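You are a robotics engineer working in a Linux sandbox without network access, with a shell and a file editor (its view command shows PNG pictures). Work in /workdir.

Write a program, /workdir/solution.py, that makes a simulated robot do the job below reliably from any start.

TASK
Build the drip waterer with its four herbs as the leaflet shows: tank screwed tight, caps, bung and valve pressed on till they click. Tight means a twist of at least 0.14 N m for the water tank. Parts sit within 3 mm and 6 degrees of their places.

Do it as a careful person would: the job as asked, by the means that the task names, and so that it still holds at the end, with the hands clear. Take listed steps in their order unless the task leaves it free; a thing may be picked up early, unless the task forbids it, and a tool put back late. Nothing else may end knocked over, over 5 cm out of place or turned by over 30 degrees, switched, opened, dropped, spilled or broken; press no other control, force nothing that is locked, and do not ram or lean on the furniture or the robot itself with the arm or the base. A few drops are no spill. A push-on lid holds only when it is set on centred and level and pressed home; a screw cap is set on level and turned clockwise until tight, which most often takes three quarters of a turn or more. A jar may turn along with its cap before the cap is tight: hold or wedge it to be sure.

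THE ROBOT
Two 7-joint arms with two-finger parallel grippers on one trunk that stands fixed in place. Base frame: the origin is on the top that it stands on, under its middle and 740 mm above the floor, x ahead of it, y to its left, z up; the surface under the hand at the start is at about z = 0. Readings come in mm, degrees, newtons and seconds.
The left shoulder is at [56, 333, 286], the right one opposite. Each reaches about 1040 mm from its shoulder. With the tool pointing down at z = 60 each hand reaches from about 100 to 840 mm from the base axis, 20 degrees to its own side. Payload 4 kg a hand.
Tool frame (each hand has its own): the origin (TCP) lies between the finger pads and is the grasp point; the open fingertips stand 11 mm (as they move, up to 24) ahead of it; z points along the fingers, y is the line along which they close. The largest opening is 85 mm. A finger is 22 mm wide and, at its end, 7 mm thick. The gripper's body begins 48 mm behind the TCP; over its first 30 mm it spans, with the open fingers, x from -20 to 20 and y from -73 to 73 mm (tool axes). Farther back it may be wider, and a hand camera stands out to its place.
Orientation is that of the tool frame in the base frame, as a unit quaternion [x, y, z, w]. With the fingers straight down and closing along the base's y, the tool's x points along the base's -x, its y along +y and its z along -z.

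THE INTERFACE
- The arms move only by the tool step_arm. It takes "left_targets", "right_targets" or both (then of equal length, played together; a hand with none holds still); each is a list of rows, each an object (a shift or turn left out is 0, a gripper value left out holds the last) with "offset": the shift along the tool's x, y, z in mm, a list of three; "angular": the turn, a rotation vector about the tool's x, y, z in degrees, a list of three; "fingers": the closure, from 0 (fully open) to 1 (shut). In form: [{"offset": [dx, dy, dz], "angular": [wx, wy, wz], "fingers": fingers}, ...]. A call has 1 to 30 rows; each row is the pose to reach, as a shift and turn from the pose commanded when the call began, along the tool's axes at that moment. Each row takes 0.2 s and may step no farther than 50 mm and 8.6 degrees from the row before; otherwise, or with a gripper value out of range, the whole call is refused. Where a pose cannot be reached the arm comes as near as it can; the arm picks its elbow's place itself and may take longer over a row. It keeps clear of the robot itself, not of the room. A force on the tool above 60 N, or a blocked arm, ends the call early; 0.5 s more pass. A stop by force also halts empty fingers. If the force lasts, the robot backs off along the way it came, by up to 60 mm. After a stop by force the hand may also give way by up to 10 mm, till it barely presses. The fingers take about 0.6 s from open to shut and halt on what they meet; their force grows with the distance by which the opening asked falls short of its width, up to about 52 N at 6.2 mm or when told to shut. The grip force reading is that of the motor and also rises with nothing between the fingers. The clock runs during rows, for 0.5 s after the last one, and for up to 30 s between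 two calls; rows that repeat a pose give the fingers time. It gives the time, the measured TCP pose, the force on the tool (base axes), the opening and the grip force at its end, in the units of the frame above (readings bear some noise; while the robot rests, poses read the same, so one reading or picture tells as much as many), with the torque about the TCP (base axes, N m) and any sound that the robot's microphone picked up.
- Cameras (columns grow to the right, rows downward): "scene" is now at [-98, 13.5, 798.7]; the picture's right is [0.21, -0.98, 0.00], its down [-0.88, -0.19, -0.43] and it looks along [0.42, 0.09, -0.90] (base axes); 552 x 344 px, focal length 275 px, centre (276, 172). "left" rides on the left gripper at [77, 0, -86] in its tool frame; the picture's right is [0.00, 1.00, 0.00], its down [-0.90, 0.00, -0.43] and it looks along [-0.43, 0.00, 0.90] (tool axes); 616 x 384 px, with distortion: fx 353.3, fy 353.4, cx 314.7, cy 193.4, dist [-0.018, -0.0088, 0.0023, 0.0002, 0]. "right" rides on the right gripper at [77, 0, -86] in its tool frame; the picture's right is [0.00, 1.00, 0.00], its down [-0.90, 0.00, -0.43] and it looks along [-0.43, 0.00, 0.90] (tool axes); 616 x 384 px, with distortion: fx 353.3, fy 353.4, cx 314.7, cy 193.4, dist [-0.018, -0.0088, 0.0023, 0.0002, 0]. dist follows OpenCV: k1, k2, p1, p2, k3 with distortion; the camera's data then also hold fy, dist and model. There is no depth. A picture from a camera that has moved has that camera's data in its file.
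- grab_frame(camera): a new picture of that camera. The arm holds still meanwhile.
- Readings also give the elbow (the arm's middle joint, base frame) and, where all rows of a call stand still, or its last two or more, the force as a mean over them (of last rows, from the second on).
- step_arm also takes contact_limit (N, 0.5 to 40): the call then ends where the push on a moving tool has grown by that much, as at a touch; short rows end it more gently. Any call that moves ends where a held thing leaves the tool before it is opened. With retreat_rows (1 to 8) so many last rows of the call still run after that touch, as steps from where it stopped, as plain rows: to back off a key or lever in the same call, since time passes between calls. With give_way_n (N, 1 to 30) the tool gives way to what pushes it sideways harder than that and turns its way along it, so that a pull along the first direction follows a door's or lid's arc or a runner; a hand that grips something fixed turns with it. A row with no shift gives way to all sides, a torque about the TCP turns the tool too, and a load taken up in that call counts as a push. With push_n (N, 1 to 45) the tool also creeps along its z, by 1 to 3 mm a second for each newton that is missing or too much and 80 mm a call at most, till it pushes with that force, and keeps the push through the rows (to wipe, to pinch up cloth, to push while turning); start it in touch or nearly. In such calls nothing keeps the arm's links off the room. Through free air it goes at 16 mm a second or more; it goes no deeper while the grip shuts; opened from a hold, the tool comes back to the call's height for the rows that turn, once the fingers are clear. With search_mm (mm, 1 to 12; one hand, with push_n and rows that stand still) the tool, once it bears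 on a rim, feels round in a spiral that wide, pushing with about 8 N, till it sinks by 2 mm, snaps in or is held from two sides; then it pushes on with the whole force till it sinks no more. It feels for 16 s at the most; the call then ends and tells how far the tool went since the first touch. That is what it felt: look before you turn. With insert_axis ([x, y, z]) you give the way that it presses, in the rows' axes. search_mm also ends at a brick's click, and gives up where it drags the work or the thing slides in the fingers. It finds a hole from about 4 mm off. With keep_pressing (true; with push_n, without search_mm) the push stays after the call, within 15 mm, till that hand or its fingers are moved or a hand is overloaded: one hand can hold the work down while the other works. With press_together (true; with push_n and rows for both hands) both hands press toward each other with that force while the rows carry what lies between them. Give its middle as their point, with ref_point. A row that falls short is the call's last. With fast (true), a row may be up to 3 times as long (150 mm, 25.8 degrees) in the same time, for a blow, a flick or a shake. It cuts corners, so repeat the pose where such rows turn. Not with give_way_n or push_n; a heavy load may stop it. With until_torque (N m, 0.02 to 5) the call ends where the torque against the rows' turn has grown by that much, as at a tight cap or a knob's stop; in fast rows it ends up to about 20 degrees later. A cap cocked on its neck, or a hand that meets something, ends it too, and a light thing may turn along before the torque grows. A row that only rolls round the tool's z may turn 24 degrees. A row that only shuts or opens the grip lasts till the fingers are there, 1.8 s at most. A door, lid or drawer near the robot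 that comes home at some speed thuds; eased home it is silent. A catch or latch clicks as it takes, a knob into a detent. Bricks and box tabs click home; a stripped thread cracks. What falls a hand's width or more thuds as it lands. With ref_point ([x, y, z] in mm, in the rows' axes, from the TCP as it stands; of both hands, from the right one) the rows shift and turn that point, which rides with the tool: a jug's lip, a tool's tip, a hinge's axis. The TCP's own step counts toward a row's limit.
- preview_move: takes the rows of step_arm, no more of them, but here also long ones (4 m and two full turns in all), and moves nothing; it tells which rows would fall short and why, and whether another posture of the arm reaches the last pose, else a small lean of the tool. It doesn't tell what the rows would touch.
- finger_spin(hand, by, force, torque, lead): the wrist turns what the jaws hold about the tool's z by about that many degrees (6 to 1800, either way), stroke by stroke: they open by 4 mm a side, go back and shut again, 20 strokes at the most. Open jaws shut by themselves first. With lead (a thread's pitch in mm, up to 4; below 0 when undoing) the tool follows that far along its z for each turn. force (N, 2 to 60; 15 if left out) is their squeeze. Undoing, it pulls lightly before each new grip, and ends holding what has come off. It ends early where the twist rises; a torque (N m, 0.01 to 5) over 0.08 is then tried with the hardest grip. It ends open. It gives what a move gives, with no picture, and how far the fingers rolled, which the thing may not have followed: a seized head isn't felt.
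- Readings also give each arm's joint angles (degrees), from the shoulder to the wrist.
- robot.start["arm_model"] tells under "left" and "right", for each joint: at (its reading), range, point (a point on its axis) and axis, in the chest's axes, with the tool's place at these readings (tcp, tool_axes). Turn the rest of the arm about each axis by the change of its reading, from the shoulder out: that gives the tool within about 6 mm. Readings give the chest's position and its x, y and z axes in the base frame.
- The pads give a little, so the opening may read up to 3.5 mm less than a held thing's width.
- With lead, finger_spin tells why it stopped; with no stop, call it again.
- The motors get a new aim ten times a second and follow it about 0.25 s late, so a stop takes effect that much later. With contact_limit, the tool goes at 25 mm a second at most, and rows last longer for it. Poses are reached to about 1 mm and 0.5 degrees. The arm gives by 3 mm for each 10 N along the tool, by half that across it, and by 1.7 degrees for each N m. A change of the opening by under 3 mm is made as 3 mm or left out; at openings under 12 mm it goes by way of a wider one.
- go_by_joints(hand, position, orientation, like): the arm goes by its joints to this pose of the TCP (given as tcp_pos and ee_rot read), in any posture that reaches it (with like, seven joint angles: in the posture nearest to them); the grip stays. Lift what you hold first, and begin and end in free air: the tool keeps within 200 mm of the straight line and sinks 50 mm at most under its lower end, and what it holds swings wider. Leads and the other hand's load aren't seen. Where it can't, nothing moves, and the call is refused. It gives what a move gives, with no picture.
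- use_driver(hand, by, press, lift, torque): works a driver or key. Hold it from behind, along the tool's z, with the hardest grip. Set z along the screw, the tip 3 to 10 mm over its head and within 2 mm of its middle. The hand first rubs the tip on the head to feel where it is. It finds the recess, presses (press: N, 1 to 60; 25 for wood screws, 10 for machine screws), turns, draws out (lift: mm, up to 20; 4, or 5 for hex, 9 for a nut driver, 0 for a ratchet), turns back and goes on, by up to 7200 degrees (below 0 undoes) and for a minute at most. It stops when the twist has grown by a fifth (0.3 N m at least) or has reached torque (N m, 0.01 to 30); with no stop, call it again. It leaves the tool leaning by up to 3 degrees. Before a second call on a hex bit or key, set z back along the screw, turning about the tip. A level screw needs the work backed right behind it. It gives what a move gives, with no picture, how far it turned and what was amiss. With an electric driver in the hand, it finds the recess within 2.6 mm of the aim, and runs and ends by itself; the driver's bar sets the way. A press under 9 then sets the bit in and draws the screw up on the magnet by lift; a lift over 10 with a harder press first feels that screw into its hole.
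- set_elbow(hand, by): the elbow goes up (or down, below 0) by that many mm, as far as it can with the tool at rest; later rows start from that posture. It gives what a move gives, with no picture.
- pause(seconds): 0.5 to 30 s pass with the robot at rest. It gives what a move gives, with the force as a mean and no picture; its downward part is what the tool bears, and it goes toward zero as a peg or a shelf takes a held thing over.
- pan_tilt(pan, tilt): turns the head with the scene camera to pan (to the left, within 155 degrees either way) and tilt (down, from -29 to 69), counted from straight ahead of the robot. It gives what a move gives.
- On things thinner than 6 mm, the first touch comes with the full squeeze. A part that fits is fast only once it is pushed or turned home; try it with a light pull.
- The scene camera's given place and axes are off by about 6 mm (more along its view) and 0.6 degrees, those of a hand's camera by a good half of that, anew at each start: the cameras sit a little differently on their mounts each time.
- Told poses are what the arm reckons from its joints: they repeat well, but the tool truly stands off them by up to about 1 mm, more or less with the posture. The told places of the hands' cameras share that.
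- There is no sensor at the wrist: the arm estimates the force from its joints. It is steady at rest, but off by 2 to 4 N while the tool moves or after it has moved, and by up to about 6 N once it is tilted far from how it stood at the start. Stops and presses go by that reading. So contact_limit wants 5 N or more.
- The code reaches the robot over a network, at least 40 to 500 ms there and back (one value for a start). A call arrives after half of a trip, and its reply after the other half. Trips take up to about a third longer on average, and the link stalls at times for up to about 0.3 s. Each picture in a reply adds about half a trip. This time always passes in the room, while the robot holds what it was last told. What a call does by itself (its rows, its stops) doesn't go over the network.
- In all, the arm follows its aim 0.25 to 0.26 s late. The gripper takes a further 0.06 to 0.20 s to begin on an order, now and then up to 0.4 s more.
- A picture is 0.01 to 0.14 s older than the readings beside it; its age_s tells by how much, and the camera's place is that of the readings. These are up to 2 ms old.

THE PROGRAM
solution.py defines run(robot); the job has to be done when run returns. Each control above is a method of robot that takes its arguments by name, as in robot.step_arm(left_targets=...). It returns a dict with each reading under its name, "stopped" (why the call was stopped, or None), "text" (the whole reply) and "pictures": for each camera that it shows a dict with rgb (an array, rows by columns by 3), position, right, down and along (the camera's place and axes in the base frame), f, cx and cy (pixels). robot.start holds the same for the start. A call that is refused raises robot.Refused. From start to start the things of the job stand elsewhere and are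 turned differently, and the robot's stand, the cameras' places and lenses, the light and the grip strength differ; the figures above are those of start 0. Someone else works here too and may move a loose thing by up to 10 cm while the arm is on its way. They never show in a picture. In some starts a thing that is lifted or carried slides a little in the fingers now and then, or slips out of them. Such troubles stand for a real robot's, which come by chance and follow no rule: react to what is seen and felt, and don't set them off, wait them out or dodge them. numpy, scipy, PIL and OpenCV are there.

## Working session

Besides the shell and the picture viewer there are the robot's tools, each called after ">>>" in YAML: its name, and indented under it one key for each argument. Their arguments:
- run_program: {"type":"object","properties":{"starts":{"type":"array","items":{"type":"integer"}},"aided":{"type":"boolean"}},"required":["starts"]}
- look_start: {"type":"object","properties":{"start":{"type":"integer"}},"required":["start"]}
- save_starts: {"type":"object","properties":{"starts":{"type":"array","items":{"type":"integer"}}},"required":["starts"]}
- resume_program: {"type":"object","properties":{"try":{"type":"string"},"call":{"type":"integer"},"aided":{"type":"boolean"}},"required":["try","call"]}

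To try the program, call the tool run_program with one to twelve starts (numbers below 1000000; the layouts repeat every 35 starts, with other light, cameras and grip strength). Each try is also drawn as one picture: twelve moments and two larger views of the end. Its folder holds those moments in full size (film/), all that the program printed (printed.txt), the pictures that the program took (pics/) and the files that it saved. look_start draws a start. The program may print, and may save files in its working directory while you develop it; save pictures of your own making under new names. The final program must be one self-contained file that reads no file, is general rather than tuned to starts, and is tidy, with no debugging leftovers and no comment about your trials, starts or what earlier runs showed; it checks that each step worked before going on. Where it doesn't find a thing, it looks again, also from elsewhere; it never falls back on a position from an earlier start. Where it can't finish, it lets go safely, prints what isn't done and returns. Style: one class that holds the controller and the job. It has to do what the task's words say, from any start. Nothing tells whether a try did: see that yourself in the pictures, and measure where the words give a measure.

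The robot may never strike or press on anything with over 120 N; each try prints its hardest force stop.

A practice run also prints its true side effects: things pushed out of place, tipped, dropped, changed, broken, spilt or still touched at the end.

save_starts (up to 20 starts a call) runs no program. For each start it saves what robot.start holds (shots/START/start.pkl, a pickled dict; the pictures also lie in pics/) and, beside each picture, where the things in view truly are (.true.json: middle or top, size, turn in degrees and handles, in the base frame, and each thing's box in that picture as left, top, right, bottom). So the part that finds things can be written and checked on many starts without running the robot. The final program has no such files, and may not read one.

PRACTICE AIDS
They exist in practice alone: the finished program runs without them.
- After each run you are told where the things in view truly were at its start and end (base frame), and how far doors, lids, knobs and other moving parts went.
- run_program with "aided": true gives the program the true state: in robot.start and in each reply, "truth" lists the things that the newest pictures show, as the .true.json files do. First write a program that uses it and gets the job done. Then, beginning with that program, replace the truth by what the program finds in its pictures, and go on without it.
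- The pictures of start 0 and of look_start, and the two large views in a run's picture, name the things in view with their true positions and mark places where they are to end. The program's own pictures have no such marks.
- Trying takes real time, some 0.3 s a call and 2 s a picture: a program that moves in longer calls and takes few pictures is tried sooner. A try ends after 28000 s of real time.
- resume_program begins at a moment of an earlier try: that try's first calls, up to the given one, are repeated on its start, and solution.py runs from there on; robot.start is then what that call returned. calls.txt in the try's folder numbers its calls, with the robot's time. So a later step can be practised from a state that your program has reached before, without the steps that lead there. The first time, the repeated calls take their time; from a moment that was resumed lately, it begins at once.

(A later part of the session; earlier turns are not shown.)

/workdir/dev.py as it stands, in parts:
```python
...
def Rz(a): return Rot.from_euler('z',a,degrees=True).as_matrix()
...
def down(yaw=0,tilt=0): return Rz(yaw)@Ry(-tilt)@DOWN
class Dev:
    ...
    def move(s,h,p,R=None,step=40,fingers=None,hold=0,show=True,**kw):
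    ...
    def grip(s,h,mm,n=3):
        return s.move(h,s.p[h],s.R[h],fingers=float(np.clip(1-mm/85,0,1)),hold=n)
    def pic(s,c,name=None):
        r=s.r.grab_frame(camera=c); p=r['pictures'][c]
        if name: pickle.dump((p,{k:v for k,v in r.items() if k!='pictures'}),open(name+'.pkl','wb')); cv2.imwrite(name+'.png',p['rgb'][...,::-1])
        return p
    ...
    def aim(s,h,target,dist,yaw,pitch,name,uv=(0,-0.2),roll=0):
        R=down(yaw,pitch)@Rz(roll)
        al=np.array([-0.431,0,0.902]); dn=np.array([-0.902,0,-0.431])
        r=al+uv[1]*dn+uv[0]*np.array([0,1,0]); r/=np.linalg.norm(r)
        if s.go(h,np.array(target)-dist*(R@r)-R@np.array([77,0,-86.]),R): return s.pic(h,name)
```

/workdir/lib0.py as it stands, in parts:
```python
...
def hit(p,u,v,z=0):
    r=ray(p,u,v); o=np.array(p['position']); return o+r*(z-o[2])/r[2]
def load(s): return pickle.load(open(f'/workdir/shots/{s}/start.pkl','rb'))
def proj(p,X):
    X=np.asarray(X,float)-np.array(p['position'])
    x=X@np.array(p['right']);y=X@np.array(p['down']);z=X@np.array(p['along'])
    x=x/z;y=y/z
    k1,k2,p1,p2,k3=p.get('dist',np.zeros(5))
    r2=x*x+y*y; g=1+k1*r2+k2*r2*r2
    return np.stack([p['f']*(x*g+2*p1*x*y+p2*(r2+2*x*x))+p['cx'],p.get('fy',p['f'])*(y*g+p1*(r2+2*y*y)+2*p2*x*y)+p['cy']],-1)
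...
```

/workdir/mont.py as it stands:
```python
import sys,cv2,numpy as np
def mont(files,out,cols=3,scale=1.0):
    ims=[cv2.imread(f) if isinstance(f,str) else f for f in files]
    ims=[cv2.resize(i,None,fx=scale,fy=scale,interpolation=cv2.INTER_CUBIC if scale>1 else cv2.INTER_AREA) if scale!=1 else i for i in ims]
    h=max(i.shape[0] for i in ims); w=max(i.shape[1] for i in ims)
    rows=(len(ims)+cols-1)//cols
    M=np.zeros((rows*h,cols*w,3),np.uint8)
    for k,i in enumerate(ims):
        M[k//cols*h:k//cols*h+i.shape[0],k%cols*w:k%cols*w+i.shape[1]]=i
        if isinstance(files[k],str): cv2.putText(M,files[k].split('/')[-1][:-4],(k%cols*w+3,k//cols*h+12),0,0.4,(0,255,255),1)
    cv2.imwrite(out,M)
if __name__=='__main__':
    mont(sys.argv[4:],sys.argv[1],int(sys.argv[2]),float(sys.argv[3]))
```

View /workdir/tmp/a.png

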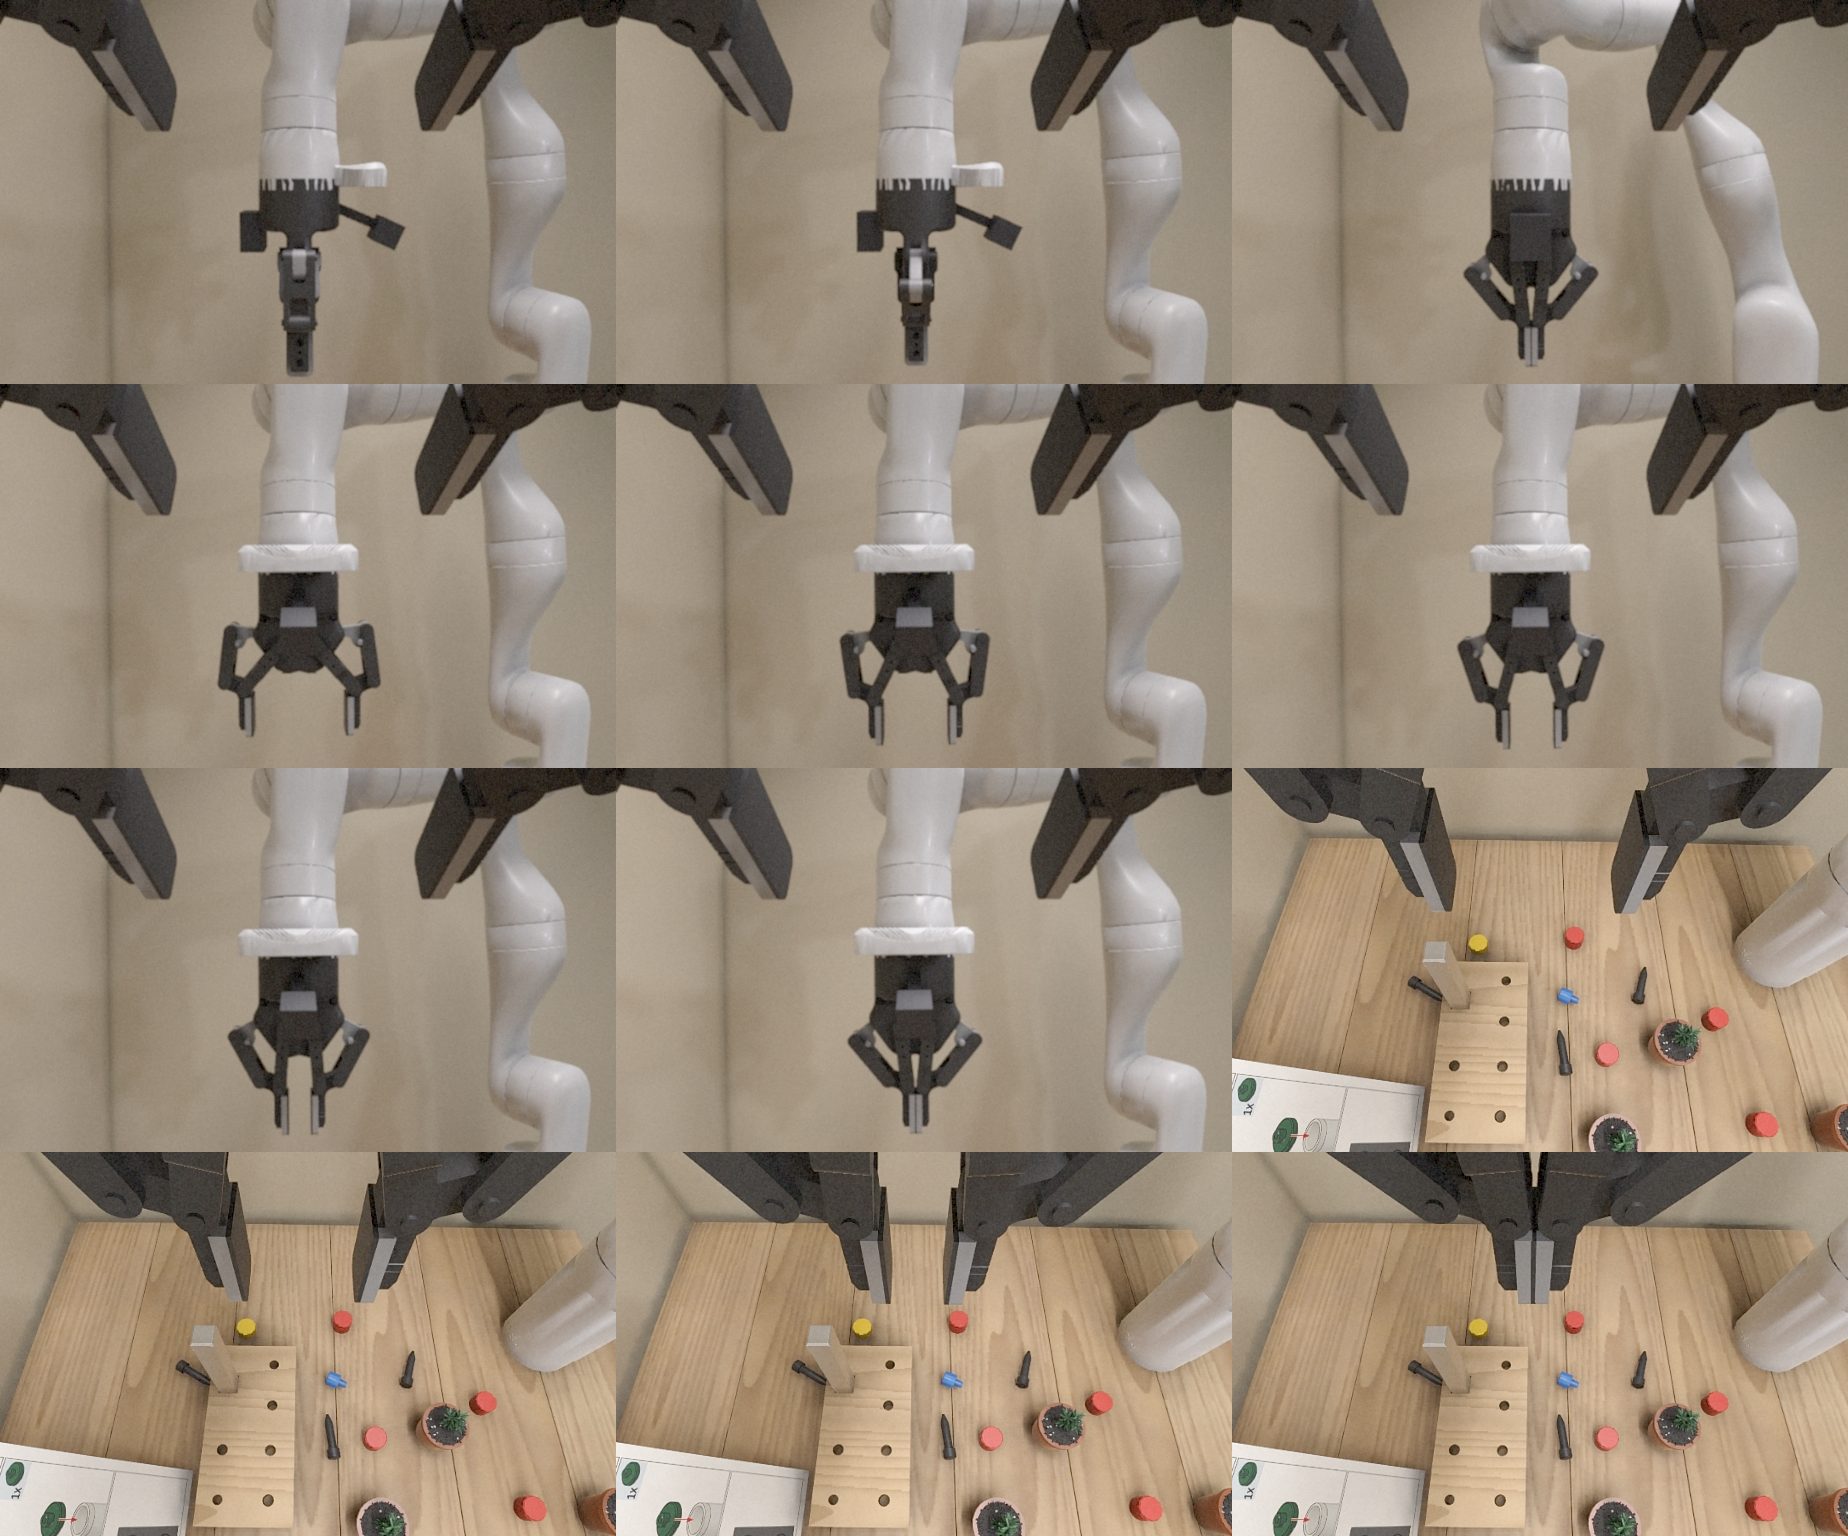

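```bash
cd /workdir; cat >> lib0.py <<'E'
def plane(p,O,ex,ey,u0,u1,v0,v1,res,grid=10,gam=0.6):
    us=np.arange(u0,u1,res);vs=np.arange(v0,v1,res)
    X=np.array(O,float)+us[None,:,None]*np.array(ex,float)+vs[:,None,None]*np.array(ey,float)
    uv=proj(p,X).astype(np.float32)
    im=cv2.remap(np.ascontiguousarray(p['rgb'][...,::-1]),uv[...,0],uv[...,1],cv2.INTER_CUBIC)
    im=(255*(im/255.)**gam).astype('uint8')
    if grid:
        ov=im.copy()
        for u in range(int(np.ceil(u0/grid))*grid,int(u1),grid):
            x=int(round((u-u0)/res)); cv2.line(ov,(x,0),(x,9999),(255,255,0) if u%(5*grid) else (0,0,255))
            if u%(2*grid)==0: cv2.putText(im,str(u),(x-8,10),0,0.33,(0,0,0))
        for v in range(int(np.ceil(v0/grid))*grid,int(v1),grid):
            y=int(round((v-v0)/res)); cv2.line(ov,(0,y),(9999,y),(255,255,0) if v%(5*grid) else (0,0,255))
            if v%(2*grid)==0: cv2.putText(im,str(v),(0,y+3),0,0.33,(0,0,0))
        im=cv2.addWeighted(im,0.75,ov,0.25,0)
    return im
def pk(f): return pickle.load(open(f,'rb'))[0]
E
python3 - <<'E'
from lib0 import *
from mont import mont
d='runs/007_start2/'
ims=[plane(pk(d+n+'.pkl'),[380,-200,330],[-1,0,0],[0,0,-1],-110,110,-200,40,0.37) for n in 'h_side h_back0 h_front85 h_front60 h_front40 h_front20'.split()]
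mont(ims,'tmp/a.png',3,1)
E
```

```text
(no output)
```

View /workdir/tmp/a.png

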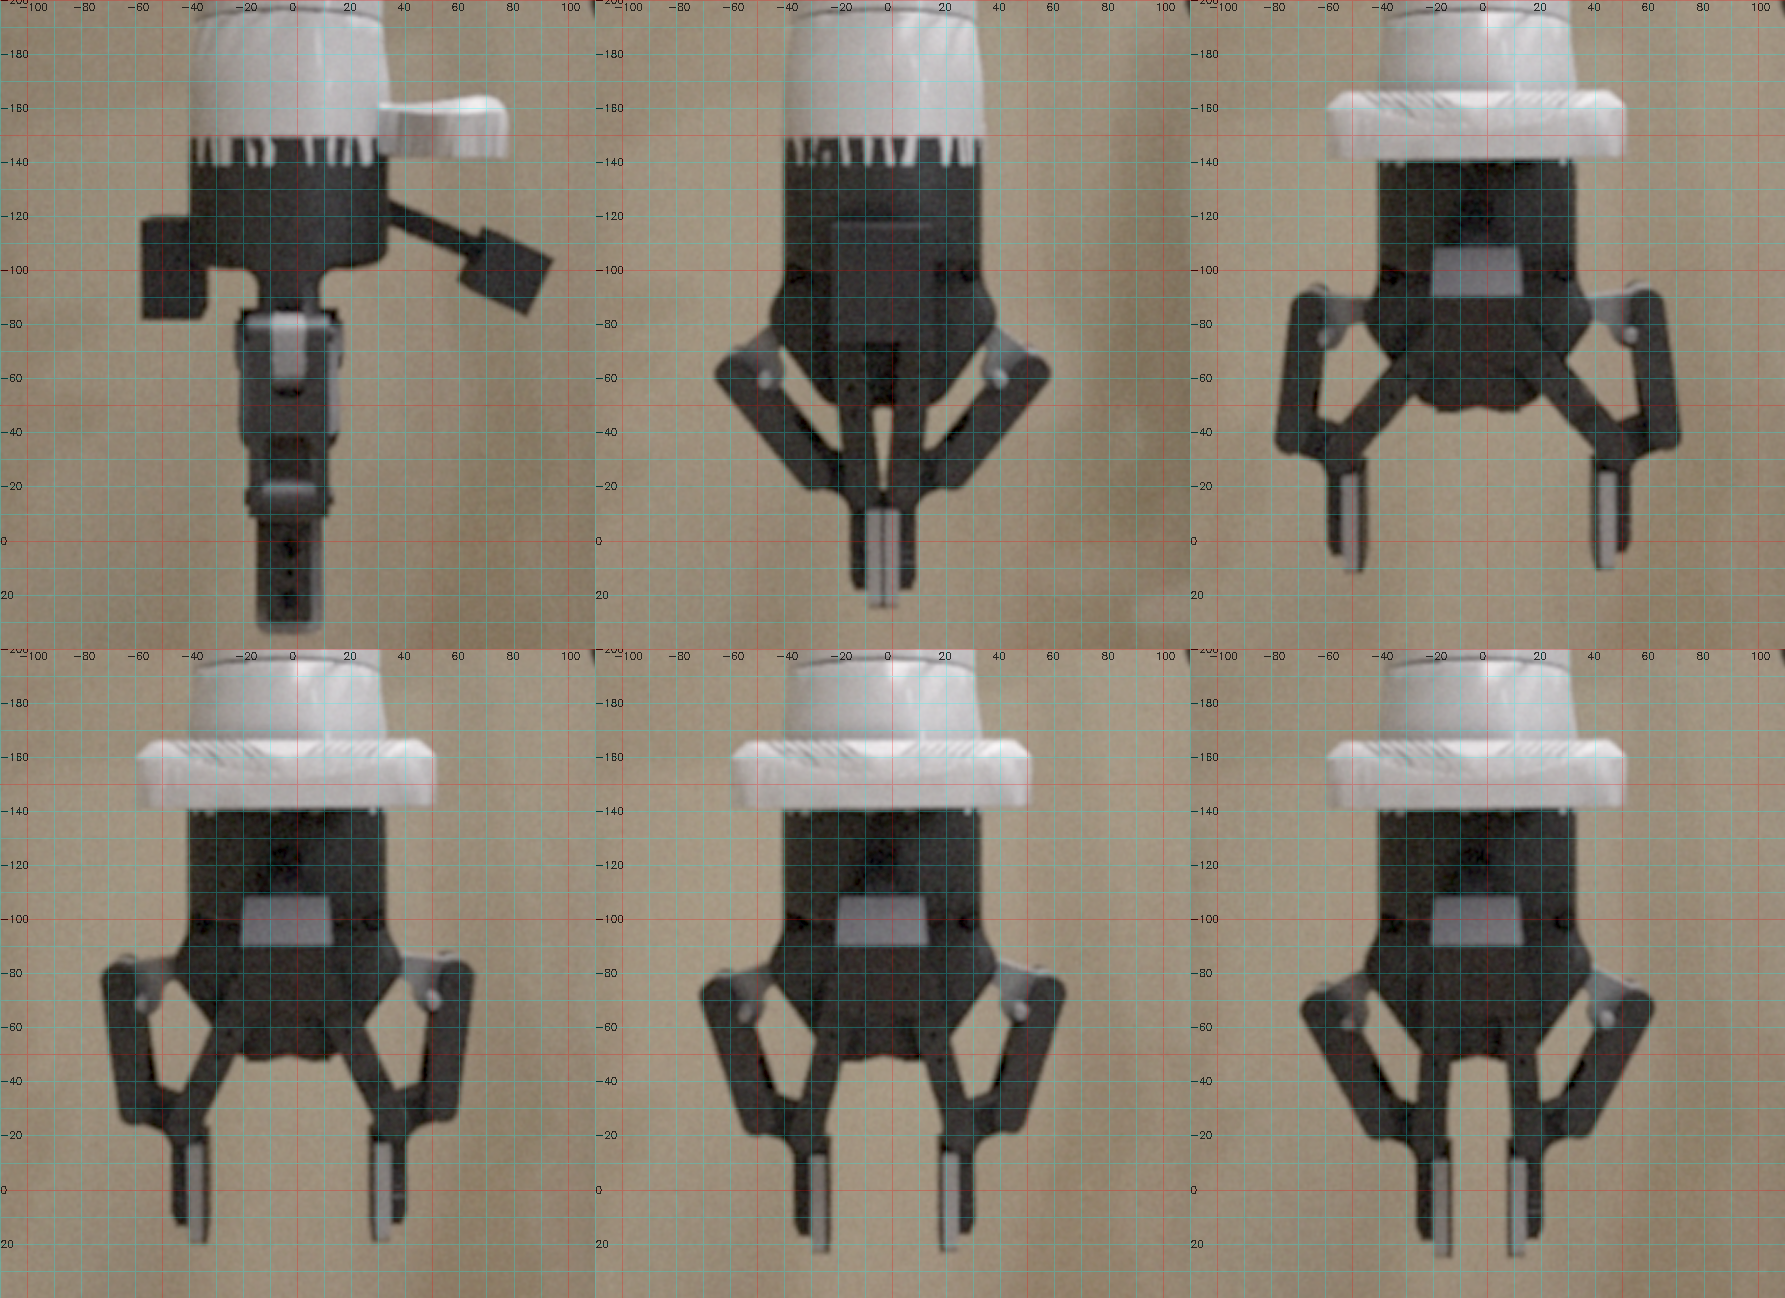

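```bash
cd /workdir; d=runs/007_start2; python3 mont.py tmp/a.png 3 1 $d/base{0,1,3,6,7,8}.png $d/cross{0,1,2,3,4}.png; python3 - <<'E'
from lib0 import *
from mont import mont
d='runs/007_start2/'
ims=[plane(pk(d+'base0.pkl'),[309,50,22],[0,1,0],[1,0,0],-120,120,-120,120,0.27),plane(pk(d+'cross0.pkl'),[317,294,28],[0,1,0],[1,0,0],-100,100,-100,100,0.225)]
mont(ims,'tmp/b.png',2,1)
E
```

```text
(no output)
```

View /workdir/tmp/a.png

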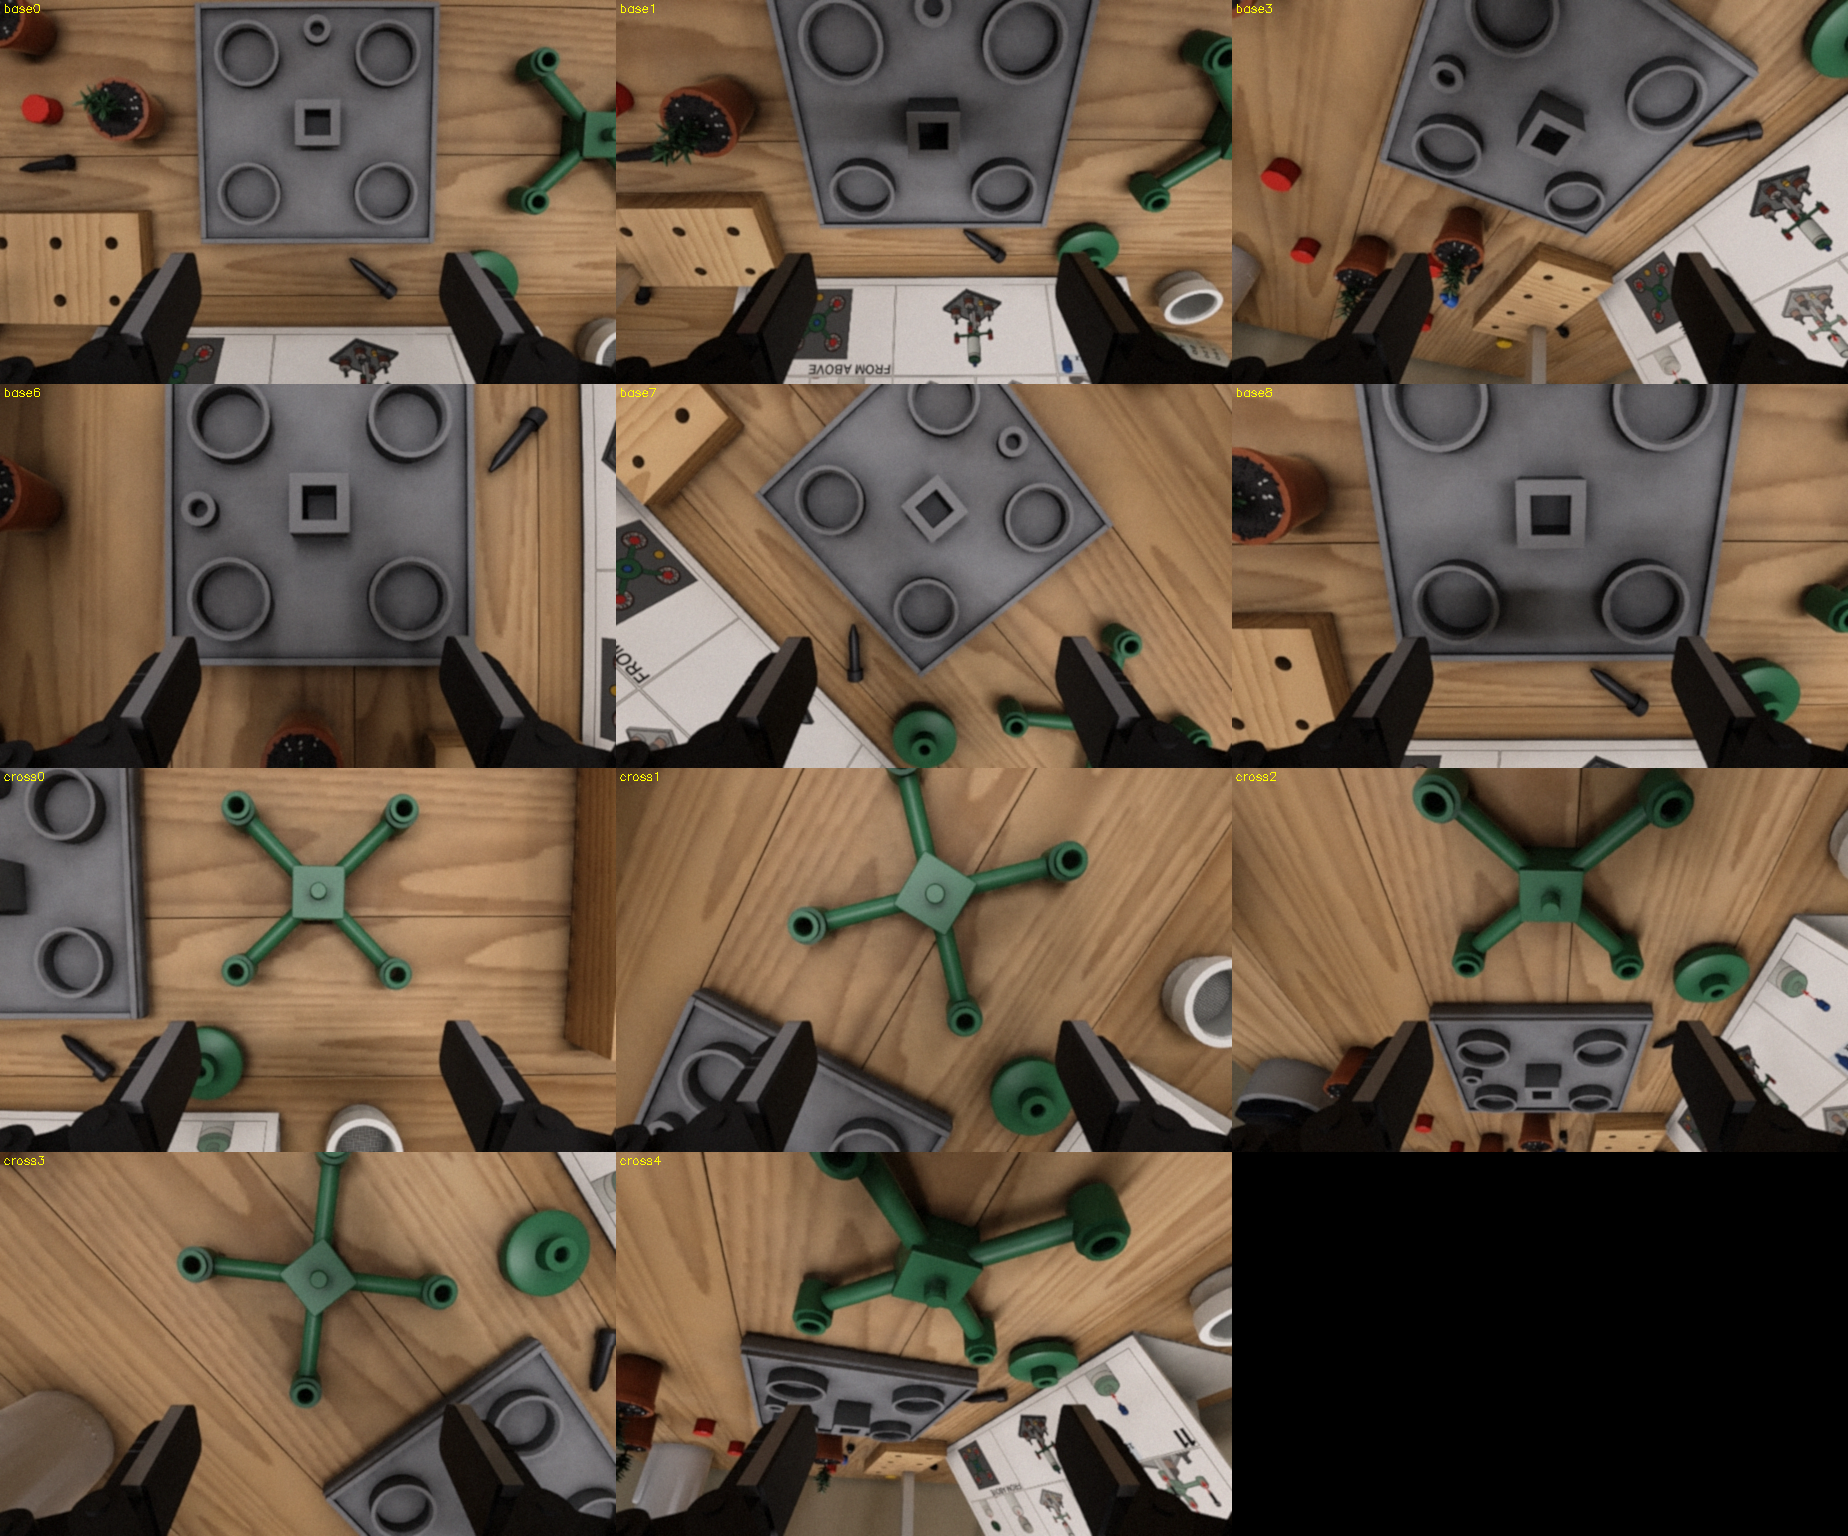

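View /workdir/tmp/b.png

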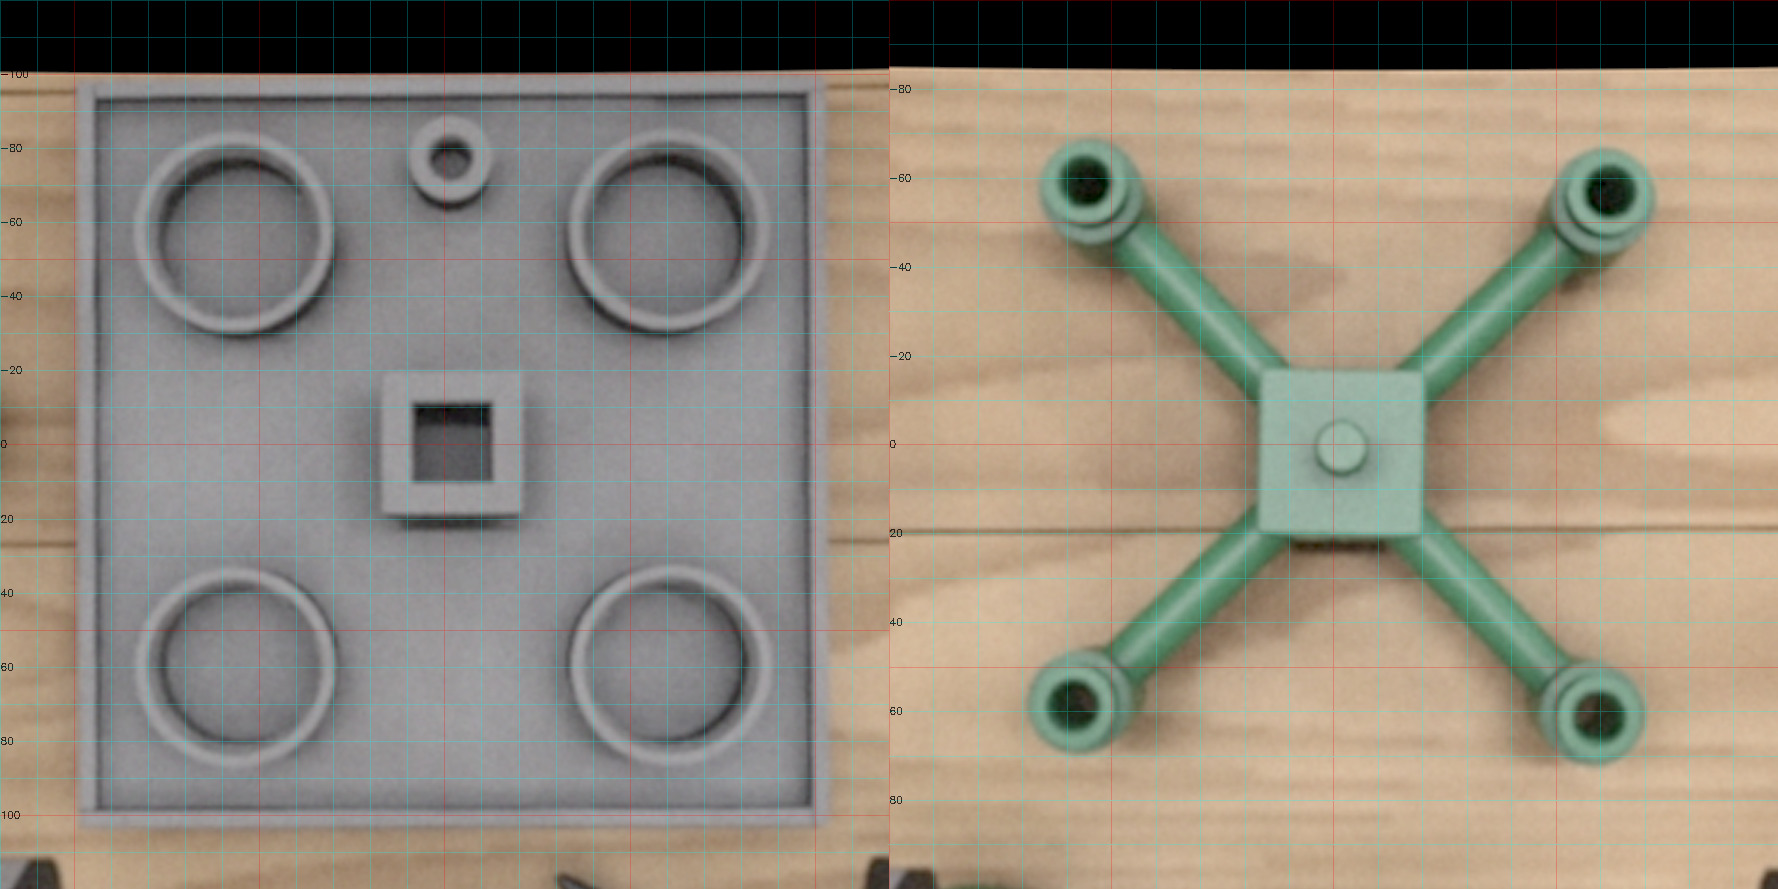

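```bash
cd /workdir; cat > pg.py <<'E'
import numpy as np, cv2, pickle
from scipy.spatial.transform import Rotation as Rot
from scipy.optimize import least_squares
from lib0 import proj,pk
np.set_printoptions(precision=2,suppress=True,linewidth=200)
def cam(p,d):
    R=np.stack([p['right'],p['down'],p['along']],1); R=Rot.from_matrix(R).as_matrix()
    q=dict(p); q['position']=np.array(p['position'])+R@d[:3]; R=R@Rot.from_rotvec(d[3:6],degrees=True).as_matrix()
    if len(d)>6: q['position']=q['position']+d[6:9]
    q['right'],q['down'],q['along']=R.T; return q
def chan(p,name):
    key='ch_'+name
    if key not in p:
        im=cv2.GaussianBlur(p['rgb'].astype(np.float32),(0,0),0.6); r,g,b=im.transpose(2,0,1); s=r+g+b+20
        p[key]={'lum':s/3,'dark':-s/3,'grey':300*(b-r)/s,'green':300*(g-r)/s,'red':300*(r-1.5*g+0.5*b)/s,'yellow':300*(g-b)/s,'blue':300*(b-r)/s}[name].astype(np.float32)
    return p[key]
def circ(c,r,n=24,sign=1):
    a=np.arange(n)*2*np.pi/n; u=np.stack([np.cos(a),np.sin(a),0*a],1); t=np.stack([-np.sin(a),np.cos(a),0*a],1)
    return np.array(c)+r*u,t*sign
def square(c,h,n=6,sign=1,f=0.8):
    P=[];T=[]
    for k in range(4):
        u=np.array([np.cos(k*np.pi/2),np.sin(k*np.pi/2),0]); t=np.array([-u[1],u[0],0])
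        for s in np.linspace(-f,f,n): P.append(np.array(c)+h*u+s*h*t); T.append(t*sign)
    return np.array(P),np.array(T)
def fingers(p):
    m=np.zeros(p['rgb'].shape[:2],np.uint8)
    cv2.fillPoly(m,[np.array([[150,245],[205,245],[212,310],[165,384],[0,384],[0,340],[60,335]]),np.array([[432,245],[485,245],[570,335],[616,340],[616,384],[480,384],[430,310]])],1); return m
def search(img,uv,n,L):
    t=np.arange(-L-1,L+1.01,0.5); S=uv[:,None]+t[None,:,None]*n[:,None]
    v=cv2.remap(img,S[...,0].astype(np.float32),S[...,1].astype(np.float32),cv2.INTER_CUBIC,borderMode=cv2.BORDER_REPLICATE)
    g=v[:,:-2]-v[:,2:]; tt=t[1:-1]
    k=np.argmax((g*np.exp(-0.5*(tt/L)**2))[:,1:-1],1)+1; i=np.arange(len(k))
    a,b,c=g[i,k-1],g[i,k],g[i,k+1]; den=np.minimum(a-2*b+c,-1e-6)
    return tt[k]+0.5*np.clip(0.5*(a-c)/den,-1,1),b
def fit(pics,model,x0,prior,Ls=(10,6,4,3,2,2),show=None,thr=2.5,mask=fingers):
    """model(x,i)-> camera, [(P,T,channel)]; T runs anticlockwise round the bright side as seen"""
    x=np.array(x0,float)
    for L in Ls:
        obs=[]
        for i,p in enumerate(pics):
            c,groups=model(x,i); m=mask(p); o=[]
            for P,T,ch in groups:
                uv=proj(c,P); t=proj(c,P+0.1*T)-uv; t/=np.linalg.norm(t,axis=1)[:,None]+1e-12; n=np.stack([-t[:,1],t[:,0]],1)
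                ok=(uv[:,0]>4)&(uv[:,0]<611)&(uv[:,1]>4)&(uv[:,1]<379)&((P-c['position'])@c['along']>10)
                ok[ok]&=m[uv[ok,1].astype(int),uv[ok,0].astype(int)]==0
                d,g=search(chan(p,ch),uv,n,L); ok&=g>thr
                o.append((ok,uv+d[:,None]*n,n,np.minimum(1,g/8)))
            obs.append(o)
        def res(x):
            r=[]
            for i in range(len(pics)):
                c,groups=model(x,i)
                for (P,T,ch),(ok,e,n,w) in zip(groups,obs[i]): r.append((((proj(c,P)-e)*n).sum(1)*w)[ok])
            return np.concatenate(r+[(x-x0)/np.array(prior)])
        s=least_squares(res,x,loss='soft_l1' if L>4 else 'cauchy',f_scale=max(0.4,L/8),max_nfev=12); x=s.x
    print('n',len(s.fun),'mad',np.median(np.abs(s.fun)))
    if show:
        from mont import mont
        ims=[]
        for i,p in enumerate(pics):
            c,groups=model(x,i); U=np.concatenate([proj(c,P) for P,T,ch in groups])
            lo=np.clip(U.min(0)-12,0,[600,370]).astype(int); hi=np.clip(U.max(0)+12,lo+10,[616,384]).astype(int); sc=min(600/(hi-lo)[0],450/(hi-lo)[1])
            im=cv2.resize(np.ascontiguousarray(p['rgb'][lo[1]:hi[1],lo[0]:hi[0],::-1]),None,fx=sc,fy=sc,interpolation=cv2.INTER_CUBIC); im=(255*(im/255.)**0.6).astype('uint8')
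            for u in U: cv2.circle(im,tuple(np.round(((u-lo+0.5)*sc-0.5)).astype(int).tolist()),1,(255,0,255),-1)
            ims.append(im)
        mont(ims,show,3,1)
    return x
def place(groups,x,y,z,yaw):
    R=Rot.from_euler('z',yaw,degrees=True).as_matrix()
    return [(P@R.T+[x,y,z],T@R.T,ch) for P,T,ch in groups]
def cat(l): return np.concatenate([a for a,b in l]),np.concatenate([b for a,b in l])
E
cat > m_base.py <<'E'
from pg import *
d='runs/007_start2/'
pics=[pk(d+f'base{i}.pkl') for i in range(9)]
names='ringpos ring_z ring_in ring_out sock_z sock_in sock_out boss_x boss_z boss_in boss_out rim_z rim_in rim_out'.split()
dims=[58,26,22.5,26.5,44,10.7,18,-78,24,5.5,11,18,97,102]
def model(x,i):
    a,rz,ri,ro,sz,si,so,bx,bz,bi,bo,mz,mi,mo=x[10:24]
    g=[circ([sx*a,sy*a,rz],r,24,s) for sx in(1,-1) for sy in(1,-1) for r,s in((ri,-1),(ro,1))]
    g+=[square([0,0,sz],si,6,-1),square([0,0,sz],so,8),circ([bx,0,bz],bi,16,-1),circ([bx,0,bz],bo,16),square([0,0,mz],mi,12,-1)]
    return cam(pics[i],np.r_[x[:6],x[24+3*i:27+3*i]]),place([cat(g)+('lum',)],*x[6:10])
x0=np.r_[np.zeros(6),309,50,0,0,dims,np.zeros(27)]
x=fit(pics,model,x0,np.r_[3,3,3,.5,.5,.5,5,5,0.01,3,[3]*4,0.01,[3]*9,[0.1]*27],show='tmp/a.png',Ls=(8,6,4,3,2,2))
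print(x[:10]); print(dict(zip(names,x[10:24].round(2)))); print(x[24:].reshape(-1,3))
E
time python3 m_base.py
```

```text
n 2655 mad 0.1282059110646889
[ -0.81   0.14  -2.76   0.21  -0.33   0.18 309.18  49.74  -0.     0.04]
{'ringpos': np.float64(57.77), 'ring_z': np.float64(30.49), 'ring_in': np.float64(23.21), 'ring_out': np.float64(26.47), 'sock_z': np.float64(44.0), 'sock_in': np.float64(10.2), 'sock_out': np.float64(17.84), 'boss_x': np.float64(-77.67), 'boss_z': np.float64(28.52), 'boss_in': np.float64(5.91), 'boss_out': np.float64(11.06), 'rim_z': np.float64(20.49), 'rim_in': np.float64(98.09), 'rim_out': np.float64(102.0)}
[[-0.06  0.17 -0.01]
 [ 0.17 -0.21  0.01]
 [-0.    0.01  0.  ]
 [ 0.   -0.35  0.1 ]
 [-0.18 -0.05  0.  ]
 [ 0.01  0.21  0.  ]
 [ 0.    0.42 -0.12]
 [ 0.02 -0.08  0.01]
 [-0.1   0.05 -0.  ]]
real	0m23.479s
user	0m29.632s
sys	0m0.104s
```

View /workdir/tmp/a.png

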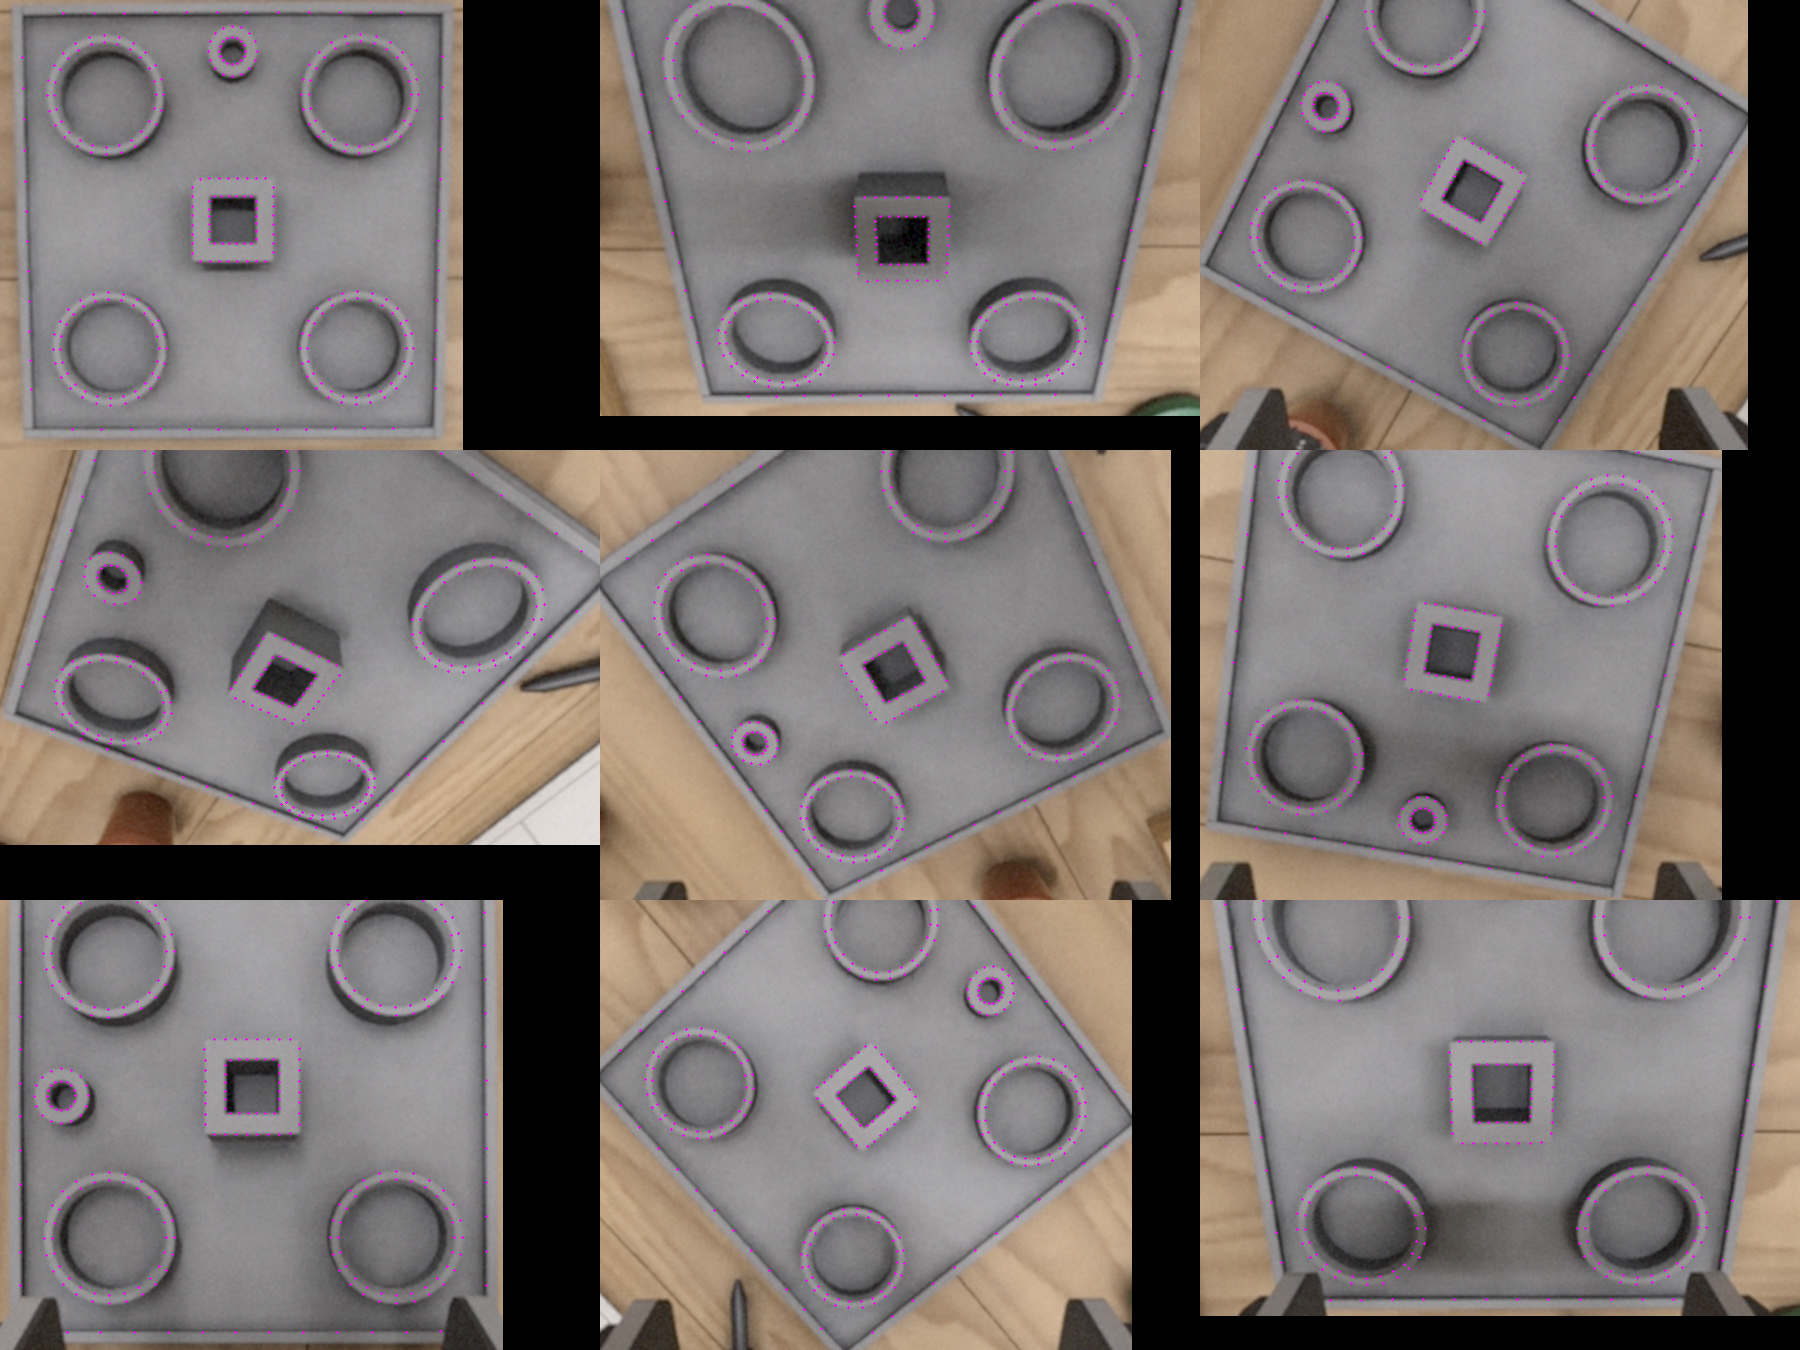

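```bash
cd /workdir; export OMP_NUM_THREADS=1; python3 - <<'E'
from lib0 import *
from pg import cam
d='runs/007_start2/'
p=pk(d+'f85.pkl')
print('bung',hit(p,616-246,384-175,25),'valve head',hit(p,616-333,384-228,9),'valve tip',hit(p,616-347,384-229,9))
s=load(2)['pictures']
print('tank',hit(s['scene'],165,110,30),hit(s['scene'],180,110,30))
from mont import mont
mont([s['left']['rgb'][...,::-1].copy(),s['right']['rgb'][...,::-1].copy(),s['scene']['rgb'][...,::-1].copy()],'tmp/a.png',3,1)
E
```

```text
bung [ 448.86 -331.63   25.  ] valve head [ 341.05 -267.81    9.  ] valve tip [ 324.09 -266.57    9.  ]
tank [615.57 355.1   30.  ] [606.85 293.5   30.  ]
```

View /workdir/tmp/a.png

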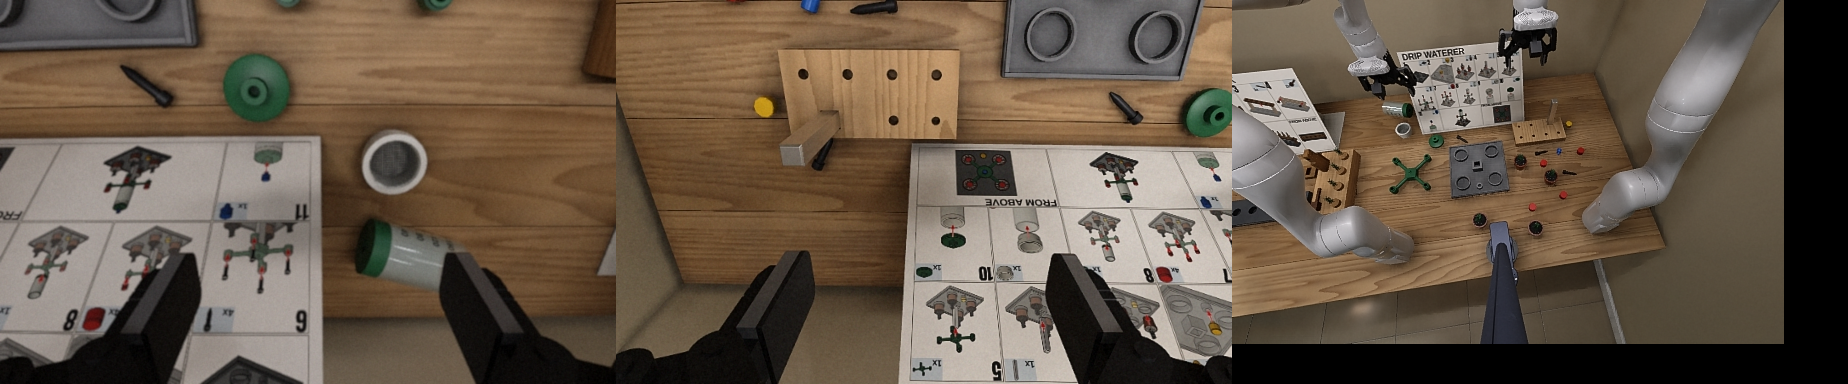

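```bash
cd /workdir; export OMP_NUM_THREADS=1; python3 - <<'E'
from lib0 import *
d='runs/005_start0/'
print('bung',hit(pk(d+'bung_a.pkl'),328,101,25),'valve',hit(pk(d+'base_b.pkl'),76,139,9),hit(pk(d+'base_b.pkl'),78,112,9),'valve R',hit(pk(d+'valve_a.pkl'),341,148,9),hit(pk(d+'valve_a.pkl'),368,127,9))
p=pk(d+'tank_a.pkl'); print('tank',hit(p,290,158,30),hit(p,302,0,30))
p=pk(d+'base_a.pkl'); print('tank top',hit(p,538,215,30))
p=pk(d+'bung_a.pkl'); print('drip',hit(p,306,247,7),hit(p,228,189,3))
E
cat > solution.py <<'E'
import sys; sys.path.insert(0,'/workdir')
from dev import *
def run(robot):
    d=Dev(robot); W=(750,-455)
    go=d.go; d.go=lambda h,p,R: go(h,p,R,W)
    def cycle(h,o,name,x,y,z,yaw,op,grip,S,lying=False):
        R=down(yaw); sg=1 if h=='right' else -1
        d.go(h,[x,y,z+150],R); d.grip(h,op,1)
        d.move(h,[x,y,z+60],R); d.pic(h,name+'_pre')
        d.move(h,[x,y,z],R,step=20,contact_limit=10); d.grip(h,grip,4); d.move(h,[x,y,z+150],R,step=20); d.pic(h,name+'_hand')
        if d.go(h,S,down(-90 if not lying else 0)): d.pic(o,name+'_side')
        if d.go(h,S,down(90*sg,60)@Rz(0 if h=='right' else 180)) : d.pic(o,name+'_under')
        d.go(h,[x,y,z+150],R); d.move(h,[x,y,z+20],R); d.move(h,[x,y,z+0.5],R,step=10); d.grip(h,op,3); d.move(h,[x,y,z+150],R)
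    d.aim('left',[380,-60,280],190,-90,64.5,'x',uv=(0,-0.2))
    S=[380,-60,310]
    cycle('right','left','cap',217,-212,32,0,45,18,S)
    cycle('right','left','bung',264,-119,38,0,45,18,S)
    cycle('right','left','herb',324,-9,52,0,70,46,S)
    cycle('right','left','drip',312,-156,26,53,30,5,S,True)
    cycle('right','left','valve',252,19,26,-10,35,12,S,True)
    d.go('right',[380,-150,330],down(0))
    d.go('left',[380,400,330],down(0))
    d.aim('right',[380,330,280],210,90,64.5,'x',uv=(0,-0.2))
    S=[380,330,310]
    cycle('left','right','str',533,544,40,0,80,54,S)
    cycle('left','right','lid',574,410,45,0,45,16,S)
    cycle('left','right','cross',167,487,34,19,55,30,S)
    cycle('left','right','tank',372,361,32,-6,85,54,S,True)
    d.go('left',S,down(0))
E
```

```text
bung [ 255.75046148 -120.14739945   25.        ] valve [250.80532685  18.42824333   9.        ] [234.91719987  21.45858278   9.        ] valve R [251.24904891  22.36431629   9.        ] [233.62805968  26.10993291   9.        ]
tank [424.90972066 352.33275316  30.        ] [316.45322769 362.03908305  30.        ]
tank top [324.74603126 364.53049369  30.        ]
drip [ 331.04748897 -131.11614089    7.        ] [ 299.78973874 -172.84111816    3.        ]
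```

```bash
cd /workdir; sed -i "s/'bung',264,-119/'bung',254,-124/; s/'valve',252,19/'valve',254,18/; s/'tank',372,361,32,-6/'tank',360,359,32,-7/" solution.py
```

```text
(no output)
```

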